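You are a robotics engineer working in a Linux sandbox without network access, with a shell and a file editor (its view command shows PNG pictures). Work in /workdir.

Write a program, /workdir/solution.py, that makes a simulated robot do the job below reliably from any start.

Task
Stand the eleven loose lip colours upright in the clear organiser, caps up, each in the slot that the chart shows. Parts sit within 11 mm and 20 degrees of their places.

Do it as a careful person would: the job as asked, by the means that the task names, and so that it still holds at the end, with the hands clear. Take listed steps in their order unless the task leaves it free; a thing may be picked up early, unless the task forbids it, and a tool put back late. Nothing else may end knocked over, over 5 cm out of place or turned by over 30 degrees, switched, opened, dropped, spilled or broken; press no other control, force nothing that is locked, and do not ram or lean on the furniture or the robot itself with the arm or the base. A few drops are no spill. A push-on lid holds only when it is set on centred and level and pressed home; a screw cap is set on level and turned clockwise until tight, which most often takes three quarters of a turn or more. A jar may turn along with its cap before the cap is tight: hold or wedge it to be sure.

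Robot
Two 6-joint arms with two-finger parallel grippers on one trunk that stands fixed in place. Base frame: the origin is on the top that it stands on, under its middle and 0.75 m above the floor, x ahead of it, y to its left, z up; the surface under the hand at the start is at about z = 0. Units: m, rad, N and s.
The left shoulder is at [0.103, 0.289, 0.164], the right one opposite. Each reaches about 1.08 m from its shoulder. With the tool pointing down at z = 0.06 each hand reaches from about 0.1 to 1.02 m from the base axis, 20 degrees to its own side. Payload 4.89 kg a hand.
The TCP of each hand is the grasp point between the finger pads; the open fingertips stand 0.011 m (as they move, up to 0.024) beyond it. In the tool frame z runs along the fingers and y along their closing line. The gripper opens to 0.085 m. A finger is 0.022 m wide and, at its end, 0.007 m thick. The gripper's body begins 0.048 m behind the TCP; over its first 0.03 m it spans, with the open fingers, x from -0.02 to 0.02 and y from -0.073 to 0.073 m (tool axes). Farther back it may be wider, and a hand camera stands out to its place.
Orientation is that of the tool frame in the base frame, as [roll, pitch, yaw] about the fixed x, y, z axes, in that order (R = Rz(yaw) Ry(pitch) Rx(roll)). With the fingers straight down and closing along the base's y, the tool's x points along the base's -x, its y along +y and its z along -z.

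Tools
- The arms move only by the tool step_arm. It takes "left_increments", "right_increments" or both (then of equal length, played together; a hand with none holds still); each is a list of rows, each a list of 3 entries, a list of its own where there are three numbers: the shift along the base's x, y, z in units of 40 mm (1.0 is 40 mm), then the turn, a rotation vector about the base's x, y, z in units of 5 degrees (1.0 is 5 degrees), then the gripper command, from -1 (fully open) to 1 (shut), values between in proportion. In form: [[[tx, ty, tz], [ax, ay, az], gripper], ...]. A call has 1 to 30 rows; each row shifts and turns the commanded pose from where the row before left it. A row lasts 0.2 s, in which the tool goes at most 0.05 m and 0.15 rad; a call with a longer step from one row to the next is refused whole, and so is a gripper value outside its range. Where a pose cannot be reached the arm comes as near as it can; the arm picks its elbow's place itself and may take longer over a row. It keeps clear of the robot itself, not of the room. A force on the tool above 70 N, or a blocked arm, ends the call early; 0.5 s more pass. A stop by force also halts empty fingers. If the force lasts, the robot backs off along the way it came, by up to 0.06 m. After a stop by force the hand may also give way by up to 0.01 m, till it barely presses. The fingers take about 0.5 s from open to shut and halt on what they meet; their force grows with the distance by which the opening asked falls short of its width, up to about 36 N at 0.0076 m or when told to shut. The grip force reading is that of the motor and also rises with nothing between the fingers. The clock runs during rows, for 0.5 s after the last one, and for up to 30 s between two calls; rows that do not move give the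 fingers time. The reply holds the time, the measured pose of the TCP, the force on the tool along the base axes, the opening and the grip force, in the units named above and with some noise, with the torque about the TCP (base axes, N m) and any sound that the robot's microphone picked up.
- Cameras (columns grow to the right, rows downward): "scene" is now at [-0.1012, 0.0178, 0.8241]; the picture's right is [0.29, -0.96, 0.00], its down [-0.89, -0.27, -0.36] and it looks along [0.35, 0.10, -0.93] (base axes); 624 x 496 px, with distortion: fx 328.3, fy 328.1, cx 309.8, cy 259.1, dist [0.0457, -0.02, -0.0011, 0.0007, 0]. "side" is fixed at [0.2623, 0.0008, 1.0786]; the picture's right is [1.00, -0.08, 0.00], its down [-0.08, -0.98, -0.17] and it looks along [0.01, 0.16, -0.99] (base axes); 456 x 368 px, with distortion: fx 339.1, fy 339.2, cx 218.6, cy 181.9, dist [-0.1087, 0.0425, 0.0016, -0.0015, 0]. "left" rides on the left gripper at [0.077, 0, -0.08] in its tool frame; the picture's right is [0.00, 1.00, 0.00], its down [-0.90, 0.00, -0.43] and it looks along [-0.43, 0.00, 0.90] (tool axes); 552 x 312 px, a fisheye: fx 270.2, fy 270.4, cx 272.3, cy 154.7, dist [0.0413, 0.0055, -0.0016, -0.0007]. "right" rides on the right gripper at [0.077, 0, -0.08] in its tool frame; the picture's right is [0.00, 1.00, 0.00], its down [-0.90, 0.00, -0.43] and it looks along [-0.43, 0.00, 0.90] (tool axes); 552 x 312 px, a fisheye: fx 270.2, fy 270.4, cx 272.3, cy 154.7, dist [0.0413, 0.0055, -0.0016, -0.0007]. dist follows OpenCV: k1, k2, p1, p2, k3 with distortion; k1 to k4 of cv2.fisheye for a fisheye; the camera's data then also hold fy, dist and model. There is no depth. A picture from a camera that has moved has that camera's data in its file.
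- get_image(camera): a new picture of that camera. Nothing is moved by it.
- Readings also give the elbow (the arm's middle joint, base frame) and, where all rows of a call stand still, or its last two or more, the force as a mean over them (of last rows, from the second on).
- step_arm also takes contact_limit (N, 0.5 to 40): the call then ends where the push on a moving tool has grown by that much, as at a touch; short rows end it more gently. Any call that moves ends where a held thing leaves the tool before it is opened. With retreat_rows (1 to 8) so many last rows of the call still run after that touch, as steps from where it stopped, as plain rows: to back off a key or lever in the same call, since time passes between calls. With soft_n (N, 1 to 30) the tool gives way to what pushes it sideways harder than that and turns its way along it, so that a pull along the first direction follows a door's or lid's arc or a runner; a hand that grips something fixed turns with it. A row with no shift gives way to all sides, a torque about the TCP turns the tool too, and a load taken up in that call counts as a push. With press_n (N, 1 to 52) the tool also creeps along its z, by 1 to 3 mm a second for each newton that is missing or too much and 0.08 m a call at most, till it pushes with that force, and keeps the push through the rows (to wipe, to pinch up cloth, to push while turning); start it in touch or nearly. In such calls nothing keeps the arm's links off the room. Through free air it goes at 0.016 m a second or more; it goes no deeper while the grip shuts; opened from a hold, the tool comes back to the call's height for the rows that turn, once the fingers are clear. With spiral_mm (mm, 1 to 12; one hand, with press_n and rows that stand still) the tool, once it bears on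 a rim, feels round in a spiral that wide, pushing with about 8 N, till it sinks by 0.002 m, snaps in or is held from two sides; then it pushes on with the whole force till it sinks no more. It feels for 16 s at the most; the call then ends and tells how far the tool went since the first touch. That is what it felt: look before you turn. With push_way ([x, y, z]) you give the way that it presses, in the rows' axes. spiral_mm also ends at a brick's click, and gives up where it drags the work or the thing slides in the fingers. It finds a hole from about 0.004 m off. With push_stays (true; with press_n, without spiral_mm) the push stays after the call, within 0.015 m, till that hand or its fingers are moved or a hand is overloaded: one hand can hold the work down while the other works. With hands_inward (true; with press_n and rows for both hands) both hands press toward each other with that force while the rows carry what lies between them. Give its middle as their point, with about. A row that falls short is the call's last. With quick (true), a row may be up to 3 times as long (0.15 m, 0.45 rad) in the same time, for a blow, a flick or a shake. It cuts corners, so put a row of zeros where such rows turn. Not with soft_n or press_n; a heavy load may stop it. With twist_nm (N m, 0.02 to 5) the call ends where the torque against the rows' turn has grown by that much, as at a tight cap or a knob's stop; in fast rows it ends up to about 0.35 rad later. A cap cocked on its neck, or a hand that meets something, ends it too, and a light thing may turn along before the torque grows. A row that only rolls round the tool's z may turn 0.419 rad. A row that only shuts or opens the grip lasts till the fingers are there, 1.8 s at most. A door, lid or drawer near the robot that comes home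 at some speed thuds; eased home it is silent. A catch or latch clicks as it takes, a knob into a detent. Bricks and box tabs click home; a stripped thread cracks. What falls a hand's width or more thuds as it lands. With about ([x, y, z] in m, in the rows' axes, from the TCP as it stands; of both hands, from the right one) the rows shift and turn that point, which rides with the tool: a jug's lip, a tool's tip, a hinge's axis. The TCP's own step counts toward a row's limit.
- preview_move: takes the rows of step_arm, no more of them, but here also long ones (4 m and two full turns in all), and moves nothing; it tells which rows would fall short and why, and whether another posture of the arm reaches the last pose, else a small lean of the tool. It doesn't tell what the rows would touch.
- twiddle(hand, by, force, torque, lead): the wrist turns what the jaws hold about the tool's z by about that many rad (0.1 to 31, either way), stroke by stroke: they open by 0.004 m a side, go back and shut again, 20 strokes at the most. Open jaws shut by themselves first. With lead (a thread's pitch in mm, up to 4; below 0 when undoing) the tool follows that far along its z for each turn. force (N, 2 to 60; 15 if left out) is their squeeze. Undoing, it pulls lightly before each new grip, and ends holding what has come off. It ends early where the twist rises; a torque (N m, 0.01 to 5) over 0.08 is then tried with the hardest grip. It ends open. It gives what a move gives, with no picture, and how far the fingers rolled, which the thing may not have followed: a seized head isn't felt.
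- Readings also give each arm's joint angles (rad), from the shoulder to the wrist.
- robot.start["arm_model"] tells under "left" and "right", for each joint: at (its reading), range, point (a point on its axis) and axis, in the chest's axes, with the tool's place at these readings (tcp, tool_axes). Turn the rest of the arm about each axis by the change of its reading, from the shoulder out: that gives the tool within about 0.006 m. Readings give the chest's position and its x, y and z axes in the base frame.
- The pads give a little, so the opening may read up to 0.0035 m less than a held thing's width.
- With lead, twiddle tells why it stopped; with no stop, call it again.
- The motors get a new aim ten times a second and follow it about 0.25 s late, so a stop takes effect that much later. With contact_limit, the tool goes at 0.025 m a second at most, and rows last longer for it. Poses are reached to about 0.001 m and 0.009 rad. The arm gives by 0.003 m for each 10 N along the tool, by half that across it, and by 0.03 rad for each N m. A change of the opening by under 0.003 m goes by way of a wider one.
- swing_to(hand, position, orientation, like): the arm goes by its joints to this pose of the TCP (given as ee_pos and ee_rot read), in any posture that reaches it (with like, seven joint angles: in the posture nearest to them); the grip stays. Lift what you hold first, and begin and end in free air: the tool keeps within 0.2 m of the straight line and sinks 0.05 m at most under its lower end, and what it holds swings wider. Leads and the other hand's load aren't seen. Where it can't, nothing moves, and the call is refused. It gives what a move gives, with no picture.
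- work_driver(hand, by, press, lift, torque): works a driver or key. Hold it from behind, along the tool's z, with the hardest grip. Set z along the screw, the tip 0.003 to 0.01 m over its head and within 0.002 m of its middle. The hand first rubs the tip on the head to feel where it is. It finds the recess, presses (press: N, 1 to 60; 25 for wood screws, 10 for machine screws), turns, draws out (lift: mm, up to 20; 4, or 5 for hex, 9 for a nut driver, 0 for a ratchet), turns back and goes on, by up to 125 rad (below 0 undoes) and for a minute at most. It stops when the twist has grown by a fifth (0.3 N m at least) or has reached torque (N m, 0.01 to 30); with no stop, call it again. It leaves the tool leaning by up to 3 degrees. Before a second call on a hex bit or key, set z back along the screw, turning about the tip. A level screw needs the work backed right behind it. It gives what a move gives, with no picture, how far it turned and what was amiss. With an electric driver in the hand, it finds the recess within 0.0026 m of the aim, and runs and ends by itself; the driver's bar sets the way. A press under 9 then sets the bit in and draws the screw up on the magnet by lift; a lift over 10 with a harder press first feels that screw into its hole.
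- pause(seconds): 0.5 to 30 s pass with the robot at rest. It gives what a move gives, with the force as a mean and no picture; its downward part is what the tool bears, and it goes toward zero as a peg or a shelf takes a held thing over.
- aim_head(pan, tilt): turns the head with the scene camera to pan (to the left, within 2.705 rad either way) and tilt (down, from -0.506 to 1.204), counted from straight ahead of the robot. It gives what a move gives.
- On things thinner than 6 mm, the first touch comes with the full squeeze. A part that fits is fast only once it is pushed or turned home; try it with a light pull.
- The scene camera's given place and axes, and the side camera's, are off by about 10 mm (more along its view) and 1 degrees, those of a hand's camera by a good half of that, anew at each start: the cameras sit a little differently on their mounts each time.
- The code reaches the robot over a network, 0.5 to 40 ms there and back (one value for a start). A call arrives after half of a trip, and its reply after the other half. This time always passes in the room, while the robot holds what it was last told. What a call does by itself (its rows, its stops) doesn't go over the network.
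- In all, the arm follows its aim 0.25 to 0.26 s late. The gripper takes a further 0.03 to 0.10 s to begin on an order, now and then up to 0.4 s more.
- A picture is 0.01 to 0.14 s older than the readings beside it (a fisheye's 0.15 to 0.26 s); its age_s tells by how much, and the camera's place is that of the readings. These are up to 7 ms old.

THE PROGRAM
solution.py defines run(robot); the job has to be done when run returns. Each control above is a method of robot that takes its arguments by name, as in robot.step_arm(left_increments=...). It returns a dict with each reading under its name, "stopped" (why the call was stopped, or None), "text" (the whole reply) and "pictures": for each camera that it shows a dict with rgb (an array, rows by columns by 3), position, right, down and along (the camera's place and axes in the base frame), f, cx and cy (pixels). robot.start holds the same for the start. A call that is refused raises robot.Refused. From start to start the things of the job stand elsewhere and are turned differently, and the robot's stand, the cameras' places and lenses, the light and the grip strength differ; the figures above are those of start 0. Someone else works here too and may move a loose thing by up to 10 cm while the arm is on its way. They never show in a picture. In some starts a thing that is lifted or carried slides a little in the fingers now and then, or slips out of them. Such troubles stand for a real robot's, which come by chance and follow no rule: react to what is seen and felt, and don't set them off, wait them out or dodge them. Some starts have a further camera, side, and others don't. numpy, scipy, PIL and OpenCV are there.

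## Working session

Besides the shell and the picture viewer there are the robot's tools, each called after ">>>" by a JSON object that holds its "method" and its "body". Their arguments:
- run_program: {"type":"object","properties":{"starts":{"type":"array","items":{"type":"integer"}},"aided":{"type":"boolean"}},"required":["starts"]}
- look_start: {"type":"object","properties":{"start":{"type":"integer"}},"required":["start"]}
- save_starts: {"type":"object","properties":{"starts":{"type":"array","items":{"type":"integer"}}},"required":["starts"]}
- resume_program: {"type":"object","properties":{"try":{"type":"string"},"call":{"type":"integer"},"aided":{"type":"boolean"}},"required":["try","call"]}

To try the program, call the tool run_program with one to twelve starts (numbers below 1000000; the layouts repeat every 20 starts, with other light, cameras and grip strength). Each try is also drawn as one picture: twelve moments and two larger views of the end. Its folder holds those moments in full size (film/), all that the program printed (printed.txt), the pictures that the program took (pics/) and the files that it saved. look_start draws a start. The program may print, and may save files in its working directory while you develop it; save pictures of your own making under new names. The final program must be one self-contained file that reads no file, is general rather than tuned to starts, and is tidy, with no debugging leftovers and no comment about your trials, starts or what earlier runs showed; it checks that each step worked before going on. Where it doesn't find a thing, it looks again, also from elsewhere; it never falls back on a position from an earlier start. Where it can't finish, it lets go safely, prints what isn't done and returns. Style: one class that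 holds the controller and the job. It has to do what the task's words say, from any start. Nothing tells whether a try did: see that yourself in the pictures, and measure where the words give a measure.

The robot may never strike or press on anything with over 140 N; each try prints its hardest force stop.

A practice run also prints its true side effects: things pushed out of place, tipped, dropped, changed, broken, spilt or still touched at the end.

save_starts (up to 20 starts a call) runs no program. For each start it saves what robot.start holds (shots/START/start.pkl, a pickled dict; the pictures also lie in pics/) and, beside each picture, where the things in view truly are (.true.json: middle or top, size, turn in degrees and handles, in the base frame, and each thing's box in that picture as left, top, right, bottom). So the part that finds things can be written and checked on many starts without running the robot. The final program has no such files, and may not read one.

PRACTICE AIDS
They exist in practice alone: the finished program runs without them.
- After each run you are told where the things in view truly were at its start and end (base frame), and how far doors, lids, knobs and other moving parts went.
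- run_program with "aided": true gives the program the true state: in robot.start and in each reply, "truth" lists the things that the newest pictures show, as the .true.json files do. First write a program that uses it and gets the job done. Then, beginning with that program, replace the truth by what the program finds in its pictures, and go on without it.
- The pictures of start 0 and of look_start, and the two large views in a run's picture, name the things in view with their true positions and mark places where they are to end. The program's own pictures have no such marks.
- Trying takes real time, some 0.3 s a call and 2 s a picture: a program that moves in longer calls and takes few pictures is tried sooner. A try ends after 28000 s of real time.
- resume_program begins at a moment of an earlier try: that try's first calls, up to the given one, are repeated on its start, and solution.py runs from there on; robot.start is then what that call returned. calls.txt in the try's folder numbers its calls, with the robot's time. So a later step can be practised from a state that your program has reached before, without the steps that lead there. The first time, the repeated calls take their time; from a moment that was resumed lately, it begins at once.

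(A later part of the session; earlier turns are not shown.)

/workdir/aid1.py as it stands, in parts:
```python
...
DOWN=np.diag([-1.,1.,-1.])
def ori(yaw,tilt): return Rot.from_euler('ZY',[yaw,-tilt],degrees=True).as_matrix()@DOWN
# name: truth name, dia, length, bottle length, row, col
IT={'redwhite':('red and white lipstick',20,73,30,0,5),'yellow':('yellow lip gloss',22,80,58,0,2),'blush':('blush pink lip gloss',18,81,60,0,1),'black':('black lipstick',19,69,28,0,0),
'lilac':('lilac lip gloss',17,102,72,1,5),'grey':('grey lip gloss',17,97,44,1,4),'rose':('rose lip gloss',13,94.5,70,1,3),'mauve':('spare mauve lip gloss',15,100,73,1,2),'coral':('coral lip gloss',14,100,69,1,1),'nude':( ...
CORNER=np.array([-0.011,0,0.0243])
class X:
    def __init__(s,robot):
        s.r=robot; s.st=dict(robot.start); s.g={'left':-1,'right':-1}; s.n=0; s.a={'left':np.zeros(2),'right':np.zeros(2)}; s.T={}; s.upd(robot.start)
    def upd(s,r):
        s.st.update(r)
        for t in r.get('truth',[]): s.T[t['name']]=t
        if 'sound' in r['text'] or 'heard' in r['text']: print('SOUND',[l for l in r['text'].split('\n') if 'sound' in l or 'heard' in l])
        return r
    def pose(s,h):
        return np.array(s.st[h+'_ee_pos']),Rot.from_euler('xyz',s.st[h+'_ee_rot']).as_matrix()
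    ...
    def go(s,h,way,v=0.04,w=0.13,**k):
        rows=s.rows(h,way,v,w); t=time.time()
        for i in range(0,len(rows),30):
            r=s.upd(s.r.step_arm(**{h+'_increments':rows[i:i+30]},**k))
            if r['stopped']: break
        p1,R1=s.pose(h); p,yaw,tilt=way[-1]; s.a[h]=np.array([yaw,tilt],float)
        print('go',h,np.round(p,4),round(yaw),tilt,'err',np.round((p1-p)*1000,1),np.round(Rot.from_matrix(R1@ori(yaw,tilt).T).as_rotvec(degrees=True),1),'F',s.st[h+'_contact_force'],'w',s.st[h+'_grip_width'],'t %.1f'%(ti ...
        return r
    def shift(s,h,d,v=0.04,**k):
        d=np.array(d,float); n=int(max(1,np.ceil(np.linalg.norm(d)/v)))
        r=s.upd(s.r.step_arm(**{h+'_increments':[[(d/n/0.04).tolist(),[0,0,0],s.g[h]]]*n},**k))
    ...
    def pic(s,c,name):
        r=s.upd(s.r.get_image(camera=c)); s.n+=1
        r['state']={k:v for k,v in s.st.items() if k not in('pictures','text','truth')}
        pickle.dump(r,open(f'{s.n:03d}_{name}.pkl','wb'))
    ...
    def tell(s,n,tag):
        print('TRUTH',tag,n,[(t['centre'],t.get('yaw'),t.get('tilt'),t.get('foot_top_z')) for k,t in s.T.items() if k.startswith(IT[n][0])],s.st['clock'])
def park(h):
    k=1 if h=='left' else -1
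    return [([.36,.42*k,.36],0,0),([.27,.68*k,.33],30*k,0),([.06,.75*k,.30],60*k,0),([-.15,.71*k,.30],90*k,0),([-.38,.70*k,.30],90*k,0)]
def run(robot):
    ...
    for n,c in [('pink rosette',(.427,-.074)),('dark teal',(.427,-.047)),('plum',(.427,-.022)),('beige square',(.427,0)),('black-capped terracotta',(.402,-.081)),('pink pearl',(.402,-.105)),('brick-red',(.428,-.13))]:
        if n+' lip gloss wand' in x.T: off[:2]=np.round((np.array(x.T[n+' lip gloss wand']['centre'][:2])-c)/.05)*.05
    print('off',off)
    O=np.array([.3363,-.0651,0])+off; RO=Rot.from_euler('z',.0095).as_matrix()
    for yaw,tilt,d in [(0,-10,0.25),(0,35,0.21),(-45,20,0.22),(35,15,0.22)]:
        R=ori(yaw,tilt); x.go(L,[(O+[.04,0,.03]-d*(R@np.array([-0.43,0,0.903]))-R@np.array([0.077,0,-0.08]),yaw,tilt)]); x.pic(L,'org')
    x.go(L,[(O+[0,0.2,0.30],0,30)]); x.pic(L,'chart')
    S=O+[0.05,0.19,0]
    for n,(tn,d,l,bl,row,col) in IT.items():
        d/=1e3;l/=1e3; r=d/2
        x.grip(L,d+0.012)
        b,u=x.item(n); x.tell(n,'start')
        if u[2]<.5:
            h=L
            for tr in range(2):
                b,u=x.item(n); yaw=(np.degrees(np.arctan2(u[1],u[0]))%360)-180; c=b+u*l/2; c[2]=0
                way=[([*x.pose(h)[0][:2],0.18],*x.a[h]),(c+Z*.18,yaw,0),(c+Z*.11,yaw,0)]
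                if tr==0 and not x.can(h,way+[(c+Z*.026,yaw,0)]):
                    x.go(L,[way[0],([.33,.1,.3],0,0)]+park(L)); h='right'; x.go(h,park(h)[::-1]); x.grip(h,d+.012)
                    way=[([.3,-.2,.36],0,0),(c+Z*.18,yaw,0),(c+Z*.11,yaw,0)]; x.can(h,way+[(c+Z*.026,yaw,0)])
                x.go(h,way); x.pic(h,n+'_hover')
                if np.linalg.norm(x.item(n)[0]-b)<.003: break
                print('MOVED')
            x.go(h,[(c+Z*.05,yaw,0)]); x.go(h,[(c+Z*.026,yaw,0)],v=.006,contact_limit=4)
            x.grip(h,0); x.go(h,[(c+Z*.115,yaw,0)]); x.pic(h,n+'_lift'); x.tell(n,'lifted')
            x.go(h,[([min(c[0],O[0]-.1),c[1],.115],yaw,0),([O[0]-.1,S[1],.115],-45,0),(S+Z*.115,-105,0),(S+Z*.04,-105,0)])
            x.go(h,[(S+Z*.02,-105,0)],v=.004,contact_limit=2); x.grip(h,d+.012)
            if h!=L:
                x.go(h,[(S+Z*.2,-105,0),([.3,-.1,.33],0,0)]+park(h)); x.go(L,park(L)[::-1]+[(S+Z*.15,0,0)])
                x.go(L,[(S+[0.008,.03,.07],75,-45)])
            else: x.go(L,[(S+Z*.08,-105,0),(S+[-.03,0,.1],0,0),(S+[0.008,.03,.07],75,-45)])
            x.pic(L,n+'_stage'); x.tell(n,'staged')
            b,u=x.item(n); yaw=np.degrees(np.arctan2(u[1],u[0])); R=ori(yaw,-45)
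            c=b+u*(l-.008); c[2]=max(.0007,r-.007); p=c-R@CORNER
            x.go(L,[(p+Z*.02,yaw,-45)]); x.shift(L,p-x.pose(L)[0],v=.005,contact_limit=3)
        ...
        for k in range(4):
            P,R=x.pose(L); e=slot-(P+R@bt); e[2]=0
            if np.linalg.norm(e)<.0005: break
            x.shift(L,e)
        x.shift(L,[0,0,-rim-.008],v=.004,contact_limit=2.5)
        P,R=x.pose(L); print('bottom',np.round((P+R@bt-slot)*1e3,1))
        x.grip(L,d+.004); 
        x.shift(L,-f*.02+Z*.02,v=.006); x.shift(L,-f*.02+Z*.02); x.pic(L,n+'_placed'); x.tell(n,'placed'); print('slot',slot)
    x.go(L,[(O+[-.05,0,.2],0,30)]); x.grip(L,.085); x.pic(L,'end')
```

View /workdir/tmp/a.png

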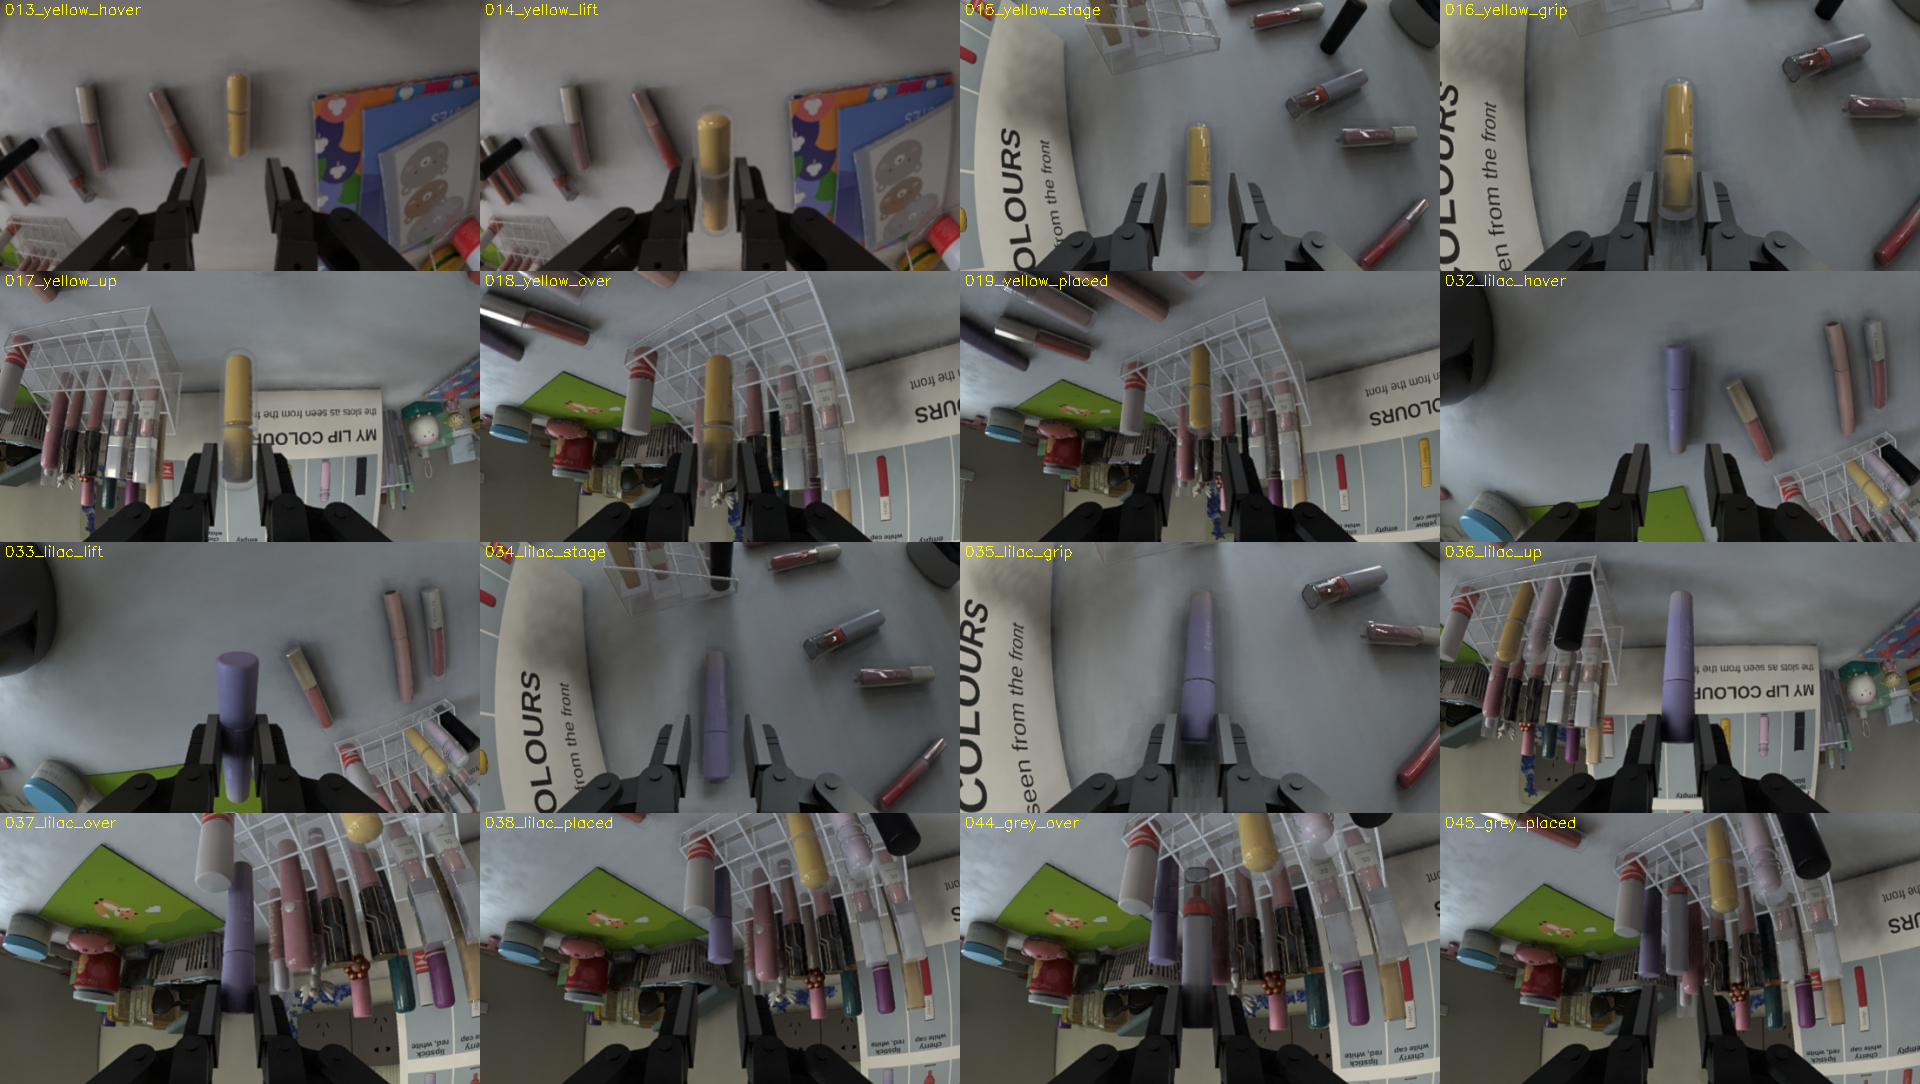

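```bash
cd /workdir; grep -A6 "TRUTH over black" runs/009_start0/printed.txt | cut -c1-140; python3 - <<'E'
s=open('aid1.py').read()
s=s.replace("'yellow lip gloss',22,80","'yellow lip gloss',22,82").replace("18,81,60","18,80,60").replace("17,102,72","18,95,72")
s=s.replace("class X:","class Lost(Exception): pass\nclass X:")
s=s.replace("""        return r
    def shift""","""        if r['stopped'] and 'left the tool' in r['stopped']:
            s.sync(h); raise Lost(h)
        if np.linalg.norm(Rot.from_matrix(R1@ori(yaw,tilt).T).as_rotvec())>.02: s.sync(h)
        return r
    def sync(s,h):
        e=Rot.from_matrix(s.pose(h)[1]@DOWN).as_euler('ZYX',degrees=True); s.a[h]=np.array([e[0],-e[1]])
    def shift""")
s=s.replace("""(r['stopped'] or '')[:90])
        return r
    def grip""","""(r['stopped'] or '')[:90])
        if r['stopped'] and 'left the tool' in r['stopped']: raise Lost(h)
        return r
    def grip""")
s=s.replace("""s.st['clock'])""","""s.st['clock'])
        for h in s.g:
            if s.g[h]==1:
                P,R=s.pose(h); print('INHAND',tag,n,s.st[h+'_grip_width'],[np.round(R.T@(np.array(t['centre'])-P)*1e3,1).tolist() for k,t in s.T.items() if k.startswith(IT[n][0])])""")
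a=s.index("    for n,(tn,d,l,bl,row,col) in IT.items():"); b=s.index("    x.go(L,[(O+[-.05,0,.2],0,30)])")
body=s[a:b].replace("    for n,(tn,d,l,bl,row,col) in IT.items():","    def one(n):\n        tn,d,l,bl,row,col=IT[n]")
s=s[:a]+body+"""    for n in IT:
        for k in range(3):
            try: one(n); break
            except Lost as e:
                h=e.args[0]; print('LOST',n,x.st['clock'],x.pose(h)[0]); x.g[h]=-1; p=x.pose(h)[0]
                x.go(h,[(p+Z*.08,*x.a[h]),([min(p[0],.3),np.clip(p[1],-.15,.1),.27],0,-15)])
                if h!=L: x.go(h,park(h)); x.go(L,park(L)[::-1]+[([.28,.1,.27],0,-15)])
                x.pic(L,'lost'); x.tell(n,'lost')
"""+s[b:]
s=s.replace("            x.go(h,[(S+Z*.02,-105,0)]","            x.pic(h,n+'_carried'); x.tell(n,'carried')\n            x.go(h,[(S+Z*.02,-105,0)]")
s=s.replace("x.pic(h,n+'_lift'); x.tell(n,'lifted')","x.tell(n,'lifted') if x.pic(h,n+'_lift') is None else 0")
open('aid1.py','w').write(s)
E
cp aid1.py solution.py
```

```text
TRUTH over black [([0.348, 0.0, 0.049], 5.0, 1, [0.035, 0.063]), ([0.348, 0.0, 0.083], 5.0, 1, [0.062, 0.104])] 171.9
shift [-0.   0.8  0. ] [0.3327, 0.0109, 0.1047] F [0.4, 0.3, -0.3] w 0.0194 
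shift [  0.    0.  -37.6] [0.3327, 0.0126, 0.0943] F [0.3, 0.3, -0.7] w 0.0194 stopped in row 5 (left hand): the force on the tool changed b
bottom [-0.4  1.8 24.5]
grip left 0.023 0.0238 0.2 [0.8, 0.7, 0.1] None
shift [-16.4  11.5  20. ] [0.3174, 0.023, 0.1145] F [0.4, -0.1, 0.2] w 0.0238 
shift [-16.4  11.5  20. ] [0.3006, 0.0343, 0.1352] F [1.1, -0.2, -0.3] w 0.0238 
```

>>> {"method": "run_program", "body": {"starts": [1,5,14], "aided": true}}

```text
start 1: the program ran to its end; ended at 498 s after 357 calls; force stops 0; side effects: none; picture: runs/010_start1/film.png
truly, at the start (base frame, m): slim nude lip gloss middle [0.222, -0.071, 0.007], turned -90.0 degrees; coral lip gloss middle [0.205, -0.154, 0.007], turned -89.0 degrees; spare mauve lip gloss middle [0.219, 0.124, 0.008], turned -85.0 degrees; rose lip gloss middle [0.186, 0.223, 0.007], turned -106.0 degrees; grey lip gloss middle [0.265, 0.084, 0.008], turned -92.0 degrees; lilac lip gloss middle [0.225, -0.202, 0.008], turned -95.0 degrees; black lipstick middle [0.169, 0.028, 0.014], turned 179.0 degrees; blush pink lip gloss middle [0.232, -0.114, 0.009], turned -92.0 degrees; yellow lip gloss middle [0.173, 0.282, 0.011], turned -82.0 degrees; spare cherry lip gloss middle [0.192, -0.027, 0.008], turned -94.0 degrees; red and white lipstick middle [0.296, 0.16, 0.015], turned -29.0 degrees; grey-blue click pen button middle [0.548, 0.376, 0.168], slid to -0.0 (shut 0.0, open 0.005); white and lime pen button middle [0.564, 0.363, 0.166], slid to -0.0 (shut 0.0, open 0.005); mint pen cap middle [0.516, 0.371, 0.13], turned -59.0 degrees; green-capped pen cap middle [0.502, 0.342, 0.123], turned -59.0 degrees; grey-capped pen cap middle [0.507, 0.326, 0.119], turned -59.0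 degrees
truly, at the end (base frame, m): slim nude lip gloss middle [0.325, 0.0, 0.05], turned 56.0 degrees; coral lip gloss middle [0.322, -0.026, 0.042], turned 57.0 degrees; spare mauve lip gloss middle [0.325, -0.052, 0.045], turned 53.0 degrees; rose lip gloss middle [0.326, -0.077, 0.043], turned 57.0 degrees; grey lip gloss middle [0.325, -0.103, 0.03], turned 55.0 degrees; lilac lip gloss middle [0.325, -0.128, 0.044], turned 55.0 degrees; black lipstick middle [0.3, 0.0, 0.017], turned 54.0 degrees; blush pink lip gloss middle [0.299, -0.026, 0.033], turned 55.0 degrees; yellow lip gloss middle [0.298, -0.054, 0.032], turned 55.0 degrees; spare cherry lip gloss middle [0.3, -0.104, 0.04], turned 54.0 degrees; red and white lipstick middle [0.299, -0.13, 0.018], turned -94.0 degrees; spare cherry lip gloss wand middle [0.3, -0.104, 0.064], turned 54.0 degrees; spare mauve lip gloss wand middle [0.325, -0.052, 0.069], turned 53.0 degrees; rose lip gloss wand middle [0.326, -0.077, 0.066], turned 57.0 degrees; slim nude lip gloss wand middle [0.325, 0.0, 0.079], turned 56.0 degrees; yellow lip gloss wand middle [0.298, -0.057, 0.053], turned 55.0 degrees
truly, parts that move: grey-blue click pen button slides from 0 (shut) to 5 (open) mm: -0 at the start, -0 to -0 on the way, -0 at the end; white and lime pen button slides from 0 (shut) to 5 (open) mm: -0 at the start, -0 to -0 on the way, -0 at the end; lamp head turns from -15 (shut) to 50 (open) degrees: -0.1 at the start, -0.1 to -0.1 on the way, -0.1 at the end; grey-blue basket left handle turns from 0 (shut) to 104 (open) degrees: -0 at the start, -0 to -0 on the way, -0 at the end; pale pink basket right handle turns from 0 (shut) to 104 (open) degrees: -0 at the start, -0 to -0 on the way, -0 at the end
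, ([0.338, 0.136, 0.017], 165.0, 91, [0.008, 0.025])] 470.4
INHAND carried cherry 0.0151 [[-12.6, 0.1, 22.8], [12.1, -0.2, 22.8]]
go left [0.3363 0.1249 0.02  ] -105 0 err [-0.8 -0.9 11.1] [ 0.   0.  -0.1] F [0.0, -0.2, 0.1] w 0.0151 t 2.3 stopped in row 4 (left hand): the force on the tool changed by as much as was asked; the c
grip left 0.027 0.0272 0.1 [0.8, 0.2, -0.4] None
go left [0.3443 0.1549 0.07  ] 75 -45 err [ 1.  -0.1 -1.1] [ 0.  -0.2  0. ] F [1.0, 0.1, 0.9] w 0.0272 t 4.4 
TRUTH staged cherry [([0.332, 0.112, 0.008], 165.0, 90, [0.0, 0.015]), ([0.339, 0.136, 0.008], 165.0, 90, [0.0, 0.015])] 479.1
go left [0.3488 0.1747 0.0457] 75 -45 err [-0.9  0.2 -0.4] [-0.5  0.2 -0.2] F [-0.7, 0.4, -0.1] w 0.0272 t 0.9 
shift [  0.9  -0.2 -19.6] [0.3495, 0.1739, 0.0257] F [-0.3, -0.3, -0.7] w 0.0272 
grip left 0 0.0151 30.1 [0.6, 0.8, -0.2] None
TRUTH gripped cherry [([0.333, 0.112, 0.008], 164.0, 90, [0.0, 0.015]), ([0.339, 0.136, 0.008], 164.0, 90, [0.0, 0.015])] 482.2
INHAND gripped cherry 0.0151 [[32.4, -0.2, 58.5], [15.1, 0.3, 40.9]]
go left [0.2763 0.0749 0.14  ] 0 45 err [ 0.2  0.5 -1.4] [-0.  -0.2  0. ] F [0.1, -0.3, -0.6] w 0.0151 t 5.2 
TRUTH upright cherry [([0.296, 0.076, 0.074], 89.0, 1, [0.038, 0.111]), ([0.295, 0.076, 0.099], 89.0, 1, [0.06, 0.138])] 486.2
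INHAND upright cherry 0.0151 [[32.1, 0.6, 59.4], [15.1, 0.6, 41.0]]
can left 4 every row is in reach 0.3 ['stopped', 'text', 'every row is in reach', 'truth', 'pictures']
go left [ 0.2842 -0.0937  0.1364] -35 45 err [-0.3  0.4 -0.4] [-0.3  0.1  0.3] F [-0.7, -0.2, -1.5] w 0.0151 t 3.9 
TRUTH over cherry [([0.299, -0.104, 0.072], 54.0, 1, [0.035, 0.108]), ([0.299, -0.104, 0.097], 54.0, 1, [0.058, 0.136])] 488.5
INHAND over cherry 0.0151 [[32.3, 0.1, 58.3], [14.6, -0.0, 40.6]]
shift [  0.    0.  -37.6] [0.2844, -0.093, 0.1038] F [0.4, -0.3, 1.0] w 0.0151 stopped in row 10 (left hand): the force on the tool changed by as much as was asked; the 
bottom [0.2 0.3 3.1]
grip left 0.019 0.0188 0.1 [-0.4, 0.0, 0.0] None
shift [-16.4  11.5  20. ] [0.2683, -0.081, 0.1238] F [-0.7, 1.0, 0.6] w 0.0188 
shift [-16.4  11.5  20. ] [0.252, -0.0706, 0.1435] F [0.6, -0.3, 0.4] w 0.0188 
TRUTH placed cherry [([0.3, -0.104, 0.04], 54.0, 0, [0.003, 0.076]), ([0.3, -0.104, 0.064], 54.0, 0, [0.025, 0.103])] 494.5
slot [ 0.29961219 -0.1042153   0.        ]
go left [ 0.2363 -0.0651  0.2   ] 0 30 err [ 0.4  0.3 -0.4] [ 0.3 -0.3 -0.2] F [-0.2, -0.4, 0.9] w 0.0188 t 1.3 
grip left 0.085 0.0853 0.1 [0.7, -0.5, 0.7] None

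start 5: the program ran to its end; ended at 424 s after 341 calls; force stops 0; side effects: none; picture: runs/010_start5/film.png
truly, at the start (base frame, m): slim nude lip gloss middle [0.274, -0.166, 0.007], turned -107.0 degrees; coral lip gloss middle [0.266, -0.256, 0.007], turned -75.0 degrees; spare mauve lip gloss middle [0.251, 0.034, 0.008], turned -85.0 degrees; rose lip gloss middle [0.246, 0.109, 0.007], turned -112.0 degrees; grey lip gloss middle [0.233, -0.032, 0.008], turned -106.0 degrees; lilac lip gloss middle [0.258, -0.313, 0.008], turned -91.0 degrees; black lipstick middle [0.302, -0.057, 0.014], turned 52.0 degrees; blush pink lip gloss middle [0.28, -0.215, 0.009], turned -89.0 degrees; yellow lip gloss middle [0.216, 0.186, 0.011], turned -83.0 degrees; spare cherry lip gloss middle [0.26, -0.114, 0.008], turned -92.0 degrees; red and white lipstick middle [0.349, 0.171, 0.015], turned -46.0 degrees; grey-blue click pen button middle [0.598, 0.277, 0.168], slid to -0.0 (shut 0.0, open 0.005); white and lime pen button middle [0.614, 0.263, 0.166], slid to -0.0 (shut 0.0, open 0.005); gold pen cap middle [0.618, 0.246, 0.148], turned -59.0 degrees; mint pen cap middle [0.566, 0.271, 0.13], turned -59.0 degrees; black gel pen cap middle [0.615, 0.23, 0.138], turned -59.0 degrees
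truly, at the end (base frame, m): slim nude lip gloss middle [0.374, -0.1, 0.05], turned 54.0 degrees; coral lip gloss middle [0.374, -0.125, 0.042], turned 55.0 degrees; spare mauve lip gloss middle [0.375, -0.153, 0.045], turned 55.0 degrees; rose lip gloss middle [0.375, -0.177, 0.043], turned 77.0 degrees; grey lip gloss middle [0.375, -0.203, 0.03], turned 54.0 degrees; lilac lip gloss middle [0.376, -0.23, 0.044], turned 56.0 degrees; black lipstick middle [0.348, -0.099, 0.017], turned 47.0 degrees; blush pink lip gloss middle [0.35, -0.124, 0.033], turned 56.0 degrees; yellow lip gloss middle [0.347, -0.154, 0.032], turned 56.0 degrees; spare cherry lip gloss middle [0.35, -0.205, 0.04], turned 57.0 degrees; red and white lipstick middle [0.349, -0.231, 0.018], turned -111.0 degrees; spare cherry lip gloss wand middle [0.35, -0.205, 0.064], turned 57.0 degrees; spare mauve lip gloss wand middle [0.375, -0.153, 0.069], turned 55.0 degrees; yellow lip gloss wand middle [0.346, -0.156, 0.053], turned 56.0 degrees; rose lip gloss wand middle [0.375, -0.177, 0.066], turned 77.0 degrees; slim nude lip gloss wand middle [0.374, -0.1, 0.079], turned 54.0 degrees
truly, parts that move: grey-blue click pen button slides from 0 (shut) to 5 (open) mm: -0 at the start, -0 to -0 on the way, -0 at the end; white and lime pen button slides from 0 (shut) to 5 (open) mm: -0 at the start, -0 to -0 on the way, -0 at the end
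 the c
grip left 0.027 0.0271 0.0 [0.0, -0.2, -0.7] None
go left [0.3943 0.0549 0.07  ] 75 -45 err [ 0.7  0.7 -0.6] [-0.2  0.1 -0. ] F [0.2, 0.0, -0.7] w 0.0271 t 6.0 
TRUTH staged cherry [([0.382, 0.01, 0.008], 165.0, 90, [0.0, 0.015]), ([0.389, 0.034, 0.008], 165.0, 90, [0.0, 0.015])] 401.6
go left [0.3988 0.0727 0.0457] 75 -45 err [ 0.5 -1.2  0.1] [-0.4  0.  -0.1] F [-0.1, 0.5, -0.4] w 0.0271 t 1.0 
shift [ -0.5   1.2 -20.1] [0.3984, 0.074, 0.0265] F [0.9, 0.7, 0.3] w 0.0271 
grip left 0 0.0149 26.4 [-0.1, -0.6, 1.4] None
TRUTH gripped cherry [([0.382, 0.01, 0.008], 166.0, 90, [0.0, 0.015]), ([0.388, 0.034, 0.008], 166.0, 90, [0.0, 0.015])] 404.9
INHAND gripped cherry 0.0149 [[33.3, -0.9, 60.0], [15.9, -0.4, 42.4]]
go left [ 0.3263 -0.0251  0.14  ] 0 45 err [ 1.1 -0.6 -1.6] [ 0.1 -0.4 -0.1] F [-0.6, -0.2, -0.1] w 0.0149 t 6.8 
TRUTH upright cherry [([0.347, -0.026, 0.072], 92.0, 1, [0.035, 0.109]), ([0.347, -0.026, 0.097], 92.0, 1, [0.058, 0.136])] 409.0
INHAND upright cherry 0.0149 [[33.5, -0.3, 60.6], [15.7, -0.3, 43.0]]
can left 4 every row is in reach 0.3 ['stopped', 'text', 'every row is in reach', 'truth', 'pictures']
go left [ 0.3349 -0.192   0.1381] -35 45 err [-1.4  2.2 -0.3] [-0.1 -0.   0.1] F [0.0, -0.6, -0.5] w 0.0149 t 3.6 
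TRUTH over cherry [([0.349, -0.202, 0.072], 57.0, 1, [0.035, 0.108]), ([0.349, -0.202, 0.096], 57.0, 1, [0.057, 0.136])] 411.3
INHAND over cherry 0.0149 [[32.7, -1.1, 60.4], [15.7, -1.1, 43.5]]
shift [ 1.3 -2.   0. ] [0.3354, -0.1931, 0.1377] F [0.0, 0.8, 0.9] w 0.0149 
shift [-0.6  1.1  0. ] [0.3342, -0.192, 0.1379] F [-0.1, -1.1, -0.1] w 0.0149 
shift [0.6 0.1 0. ] [0.3354, -0.192, 0.1376] F [-0.4, 0.0, 0.1] w 0.0149 
shift [-0.6  0.1  0. ] [0.3353, -0.192, 0.1376] F [0.5, 0.2, -0.1] w 0.0149 
shift [  0.    0.  -37.6] [0.3345, -0.1929, 0.1058] F [0.1, -1.4, 1.4] w 0.0149 stopped in row 10 (left hand): the force on the tool changed by as much as was asked; the 
bottom [-0.3 -1.   3.4]
grip left 0.019 0.0187 0.1 [0.1, -0.8, 0.2] None
shift [-16.4  11.5  20. ] [0.319, -0.1808, 0.1264] F [-0.1, -0.6, -0.2] w 0.0187 
shift [-16.4  11.5  20. ] [0.3018, -0.1688, 0.1462] F [-0.1, 0.6, -0.3] w 0.0187 
TRUTH placed cherry [([0.35, -0.205, 0.04], 57.0, 0, [0.003, 0.076]), ([0.35, -0.205, 0.064], 57.0, 0, [0.025, 0.103])] 420.5
slot [ 0.34961219 -0.2042153   0.        ]
go left [ 0.2863 -0.1651  0.2   ] 0 30 err [-0.2 -0.4 -0.4] [-0.   0.1 -0.3] F [-0.6, 0.5, 0.4] w 0.0187 t 2.0 
grip left 0.085 0.0849 0.1 [-0.3, 0.0, -0.8] None

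start 14: the program crashed; ended at 212 s after 150 calls; force stops 0; side effects: none; picture: runs/010_start14/film.png
truly, at the start (base frame, m): slim nude lip gloss middle [0.19, -0.171, 0.007], turned -93.0 degrees; coral lip gloss middle [0.22, -0.251, 0.007], turned -89.0 degrees; spare mauve lip gloss middle [0.182, 0.037, 0.008], turned -84.0 degrees; rose lip gloss middle [0.181, 0.11, 0.007], turned -88.0 degrees; grey lip gloss middle [0.219, -0.008, 0.008], turned -82.0 degrees; lilac lip gloss middle [0.173, -0.322, 0.008], turned -107.0 degrees; black lipstick middle [0.258, -0.053, 0.014], turned 77.0 degrees; blush pink lip gloss middle [0.178, -0.209, 0.009], turned -95.0 degrees; yellow lip gloss middle [0.171, 0.182, 0.011], turned -84.0 degrees; spare cherry lip gloss middle [0.218, -0.116, 0.008], turned -88.0 degrees; red and white lipstick middle [0.27, 0.097, 0.015], turned -16.0 degrees; lilac highlighter pen cap middle [0.52, 0.215, 0.123], turned -58.0 degrees; grey-capped pen cap middle [0.507, 0.226, 0.119], turned -59.0 degrees; green-capped pen cap middle [0.502, 0.242, 0.123], turned -59.0 degrees; black gel pen cap middle [0.565, 0.23, 0.138], turned -59.0 degrees; mint pen cap middle [0.516, 0.271, 0.13], turned -59.0 degrees
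truly, at the end (base frame, m): slim nude lip gloss middle [0.19, -0.171, 0.007], turned -93.0 degrees; coral lip gloss middle [0.22, -0.251, 0.007], turned -89.0 degrees; spare mauve lip gloss middle [0.182, 0.037, 0.008], turned -84.0 degrees; rose lip gloss middle [0.181, 0.11, 0.007], turned -88.0 degrees; grey lip gloss middle [0.219, -0.008, 0.008], turned -82.0 degrees; lilac lip gloss middle [0.173, -0.322, 0.008], turned -107.0 degrees; black lipstick middle [0.298, -0.099, 0.017], turned 73.0 degrees; blush pink lip gloss middle [0.298, -0.126, 0.033], turned 55.0 degrees; yellow lip gloss middle [0.299, -0.154, 0.032], turned 54.0 degrees; spare cherry lip gloss middle [0.218, -0.116, 0.008], turned -88.0 degrees; red and white lipstick middle [0.3, -0.231, 0.018], turned -51.0 degrees; blush pink lip gloss wand middle [0.298, -0.126, 0.052], turned 55.0 degrees; black lipstick cap middle [0.298, -0.099, 0.052], turned 73.0 degrees; yellow lip gloss wand middle [0.299, -0.156, 0.053], turned 54.0 degrees; spare cherry lip gloss wand middle [0.193, -0.117, 0.008], turned -88.0 degrees; square mauve-pink lip gloss middle [0.351, -0.127, 0.054], turned -90.0 degrees
truly, parts that move: lamp head turns from -15 (shut) to 50 (open) degrees: -0.1 at the start, -0.1 to -0.1 on the way, -0.1 at the end; pale pink basket left handle turns from 0 (shut) to 104 (open) degrees: -0 at the start, -0 to -0 on the way, -0 at the end; pale pink basket right handle turns from 0 (shut) to 104 (open) degrees: -0 at the start, -0 to -0 on the way, -0 at the end
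.1 -0.1  2. ] F [0.6, 1.0, 0.3] w 0.0 t 0.8 stopped in row 1 (right hand): the arm was blocked (arm near the robot's body); the comman
TRUTH lifted lilac [([0.173, -0.322, 0.008], -107.0, 89, [-0.001, 0.018]), ([0.151, -0.315, 0.009], -107.0, 89, [-0.001, 0.019])] 163.0
INHAND lifted lilac 0.0 [[2.8, -19.6, 191.5], [25.8, -18.6, 190.5]]
go right [0.3363 0.0249 0.04  ] -105 0 err [-156.  -328.2  159.5] [-0.2 -0.  90. ] F [-0.1, -0.5, 0.7] w 0.0 t 1.1 
TRUTH carried lilac [([0.173, -0.322, 0.008], -107.0, 89, [-0.001, 0.018]), ([0.151, -0.315, 0.009], -107.0, 89, [-0.001, 0.019])] 163.8
INHAND carried lilac 0.0 [[2.8, -19.6, 191.5], [25.8, -18.6, 190.5]]
go right [0.3363 0.0249 0.02  ] -105 0 err [-10.8 -17.3   4. ] [-0.2  0.4  4.1] F [-0.7, 0.0, 1.5] w 0.0 t 24.9 stopped in row 9 (right hand): the force on the tool changed by as much as was asked; the 
grip right 0.03 0.0298 0.1 [-1.0, -0.5, 0.1] None
go right [-0.38 -0.7   0.3 ] -90 0 err [-1.2  1.1  0.4] [-0.1 -0.4  0.2] F [-0.6, -0.1, 0.2] w 0.0298 t 12.6 
go left [0.3363 0.0249 0.15  ] 0 0 err [ 0.5  0.8 -1.3] [-0.   0.  -0.2] F [0.0, 1.0, 0.4] w 0.0298 t 8.2 
go left [0.3443 0.0549 0.07  ] 75 -45 err [-0.6 -0.6  1.3] [-0.   0.1  0. ] F [0.0, 0.0, 0.1] w 0.0298 t 3.1 
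TRUTH staged lilac [([0.173, -0.322, 0.008], -107.0, 89, [-0.001, 0.018]), ([0.151, -0.315, 0.009], -107.0, 89, [-0.001, 0.019])] 210.5
go left [ 0.1152 -0.3043  0.047 ] 163 -45 err [120.2 185.4  12.6] [  0.1   0.2 -45.7] F [-0.5, -0.1, 0.3] w 0.0298 t 1.9 
Traceback (most recent call last):
  File "solution.py", line 149, in run
    try: one(n); break
         ~~~^^^
  File "solution.py", line 115, in one
    x.go(L,[(p+Z*.02,yaw,-45)]); x.shift(L,p-x.pose(L)[0],v=.005,contact_limit=3)
                                 ~~~~~~~^^^^^^^^^^^^^^^^^^^^^^^^^^^^^^^^^^^^^^^^^
  File "solution.py", line 49, in shift
    r=s.upd(s.r.step_arm(**{h+'_increments':[[(d/n/0.04).tolist(),[0,0,0],s.g[h]]]*n},**k))
            ~~~~~~~~~~~~^^^^^^^^^^^^^^^^^^^^^^^^^^^^^^^^^^^^^^^^^^^^^^^^^^^^^^^^^^^^^^^^^^
Refused: the rows must be a list of 1 to 30 entries
```

```bash
cd /workdir; ls; ls runs; wc -l aid1.py
```

```text
aid1.py
explib.py
fit0.py
m.py
m2.py
mont.py
pics
runs
shots
solution.py
start0
t.py
tmp
up.py
vis0.py
002_start4
003_start0
004_start0
005_start0
006_start0
007_start0
008_start0
009_start0
010_start1
010_start14
010_start5
155 aid1.py
```

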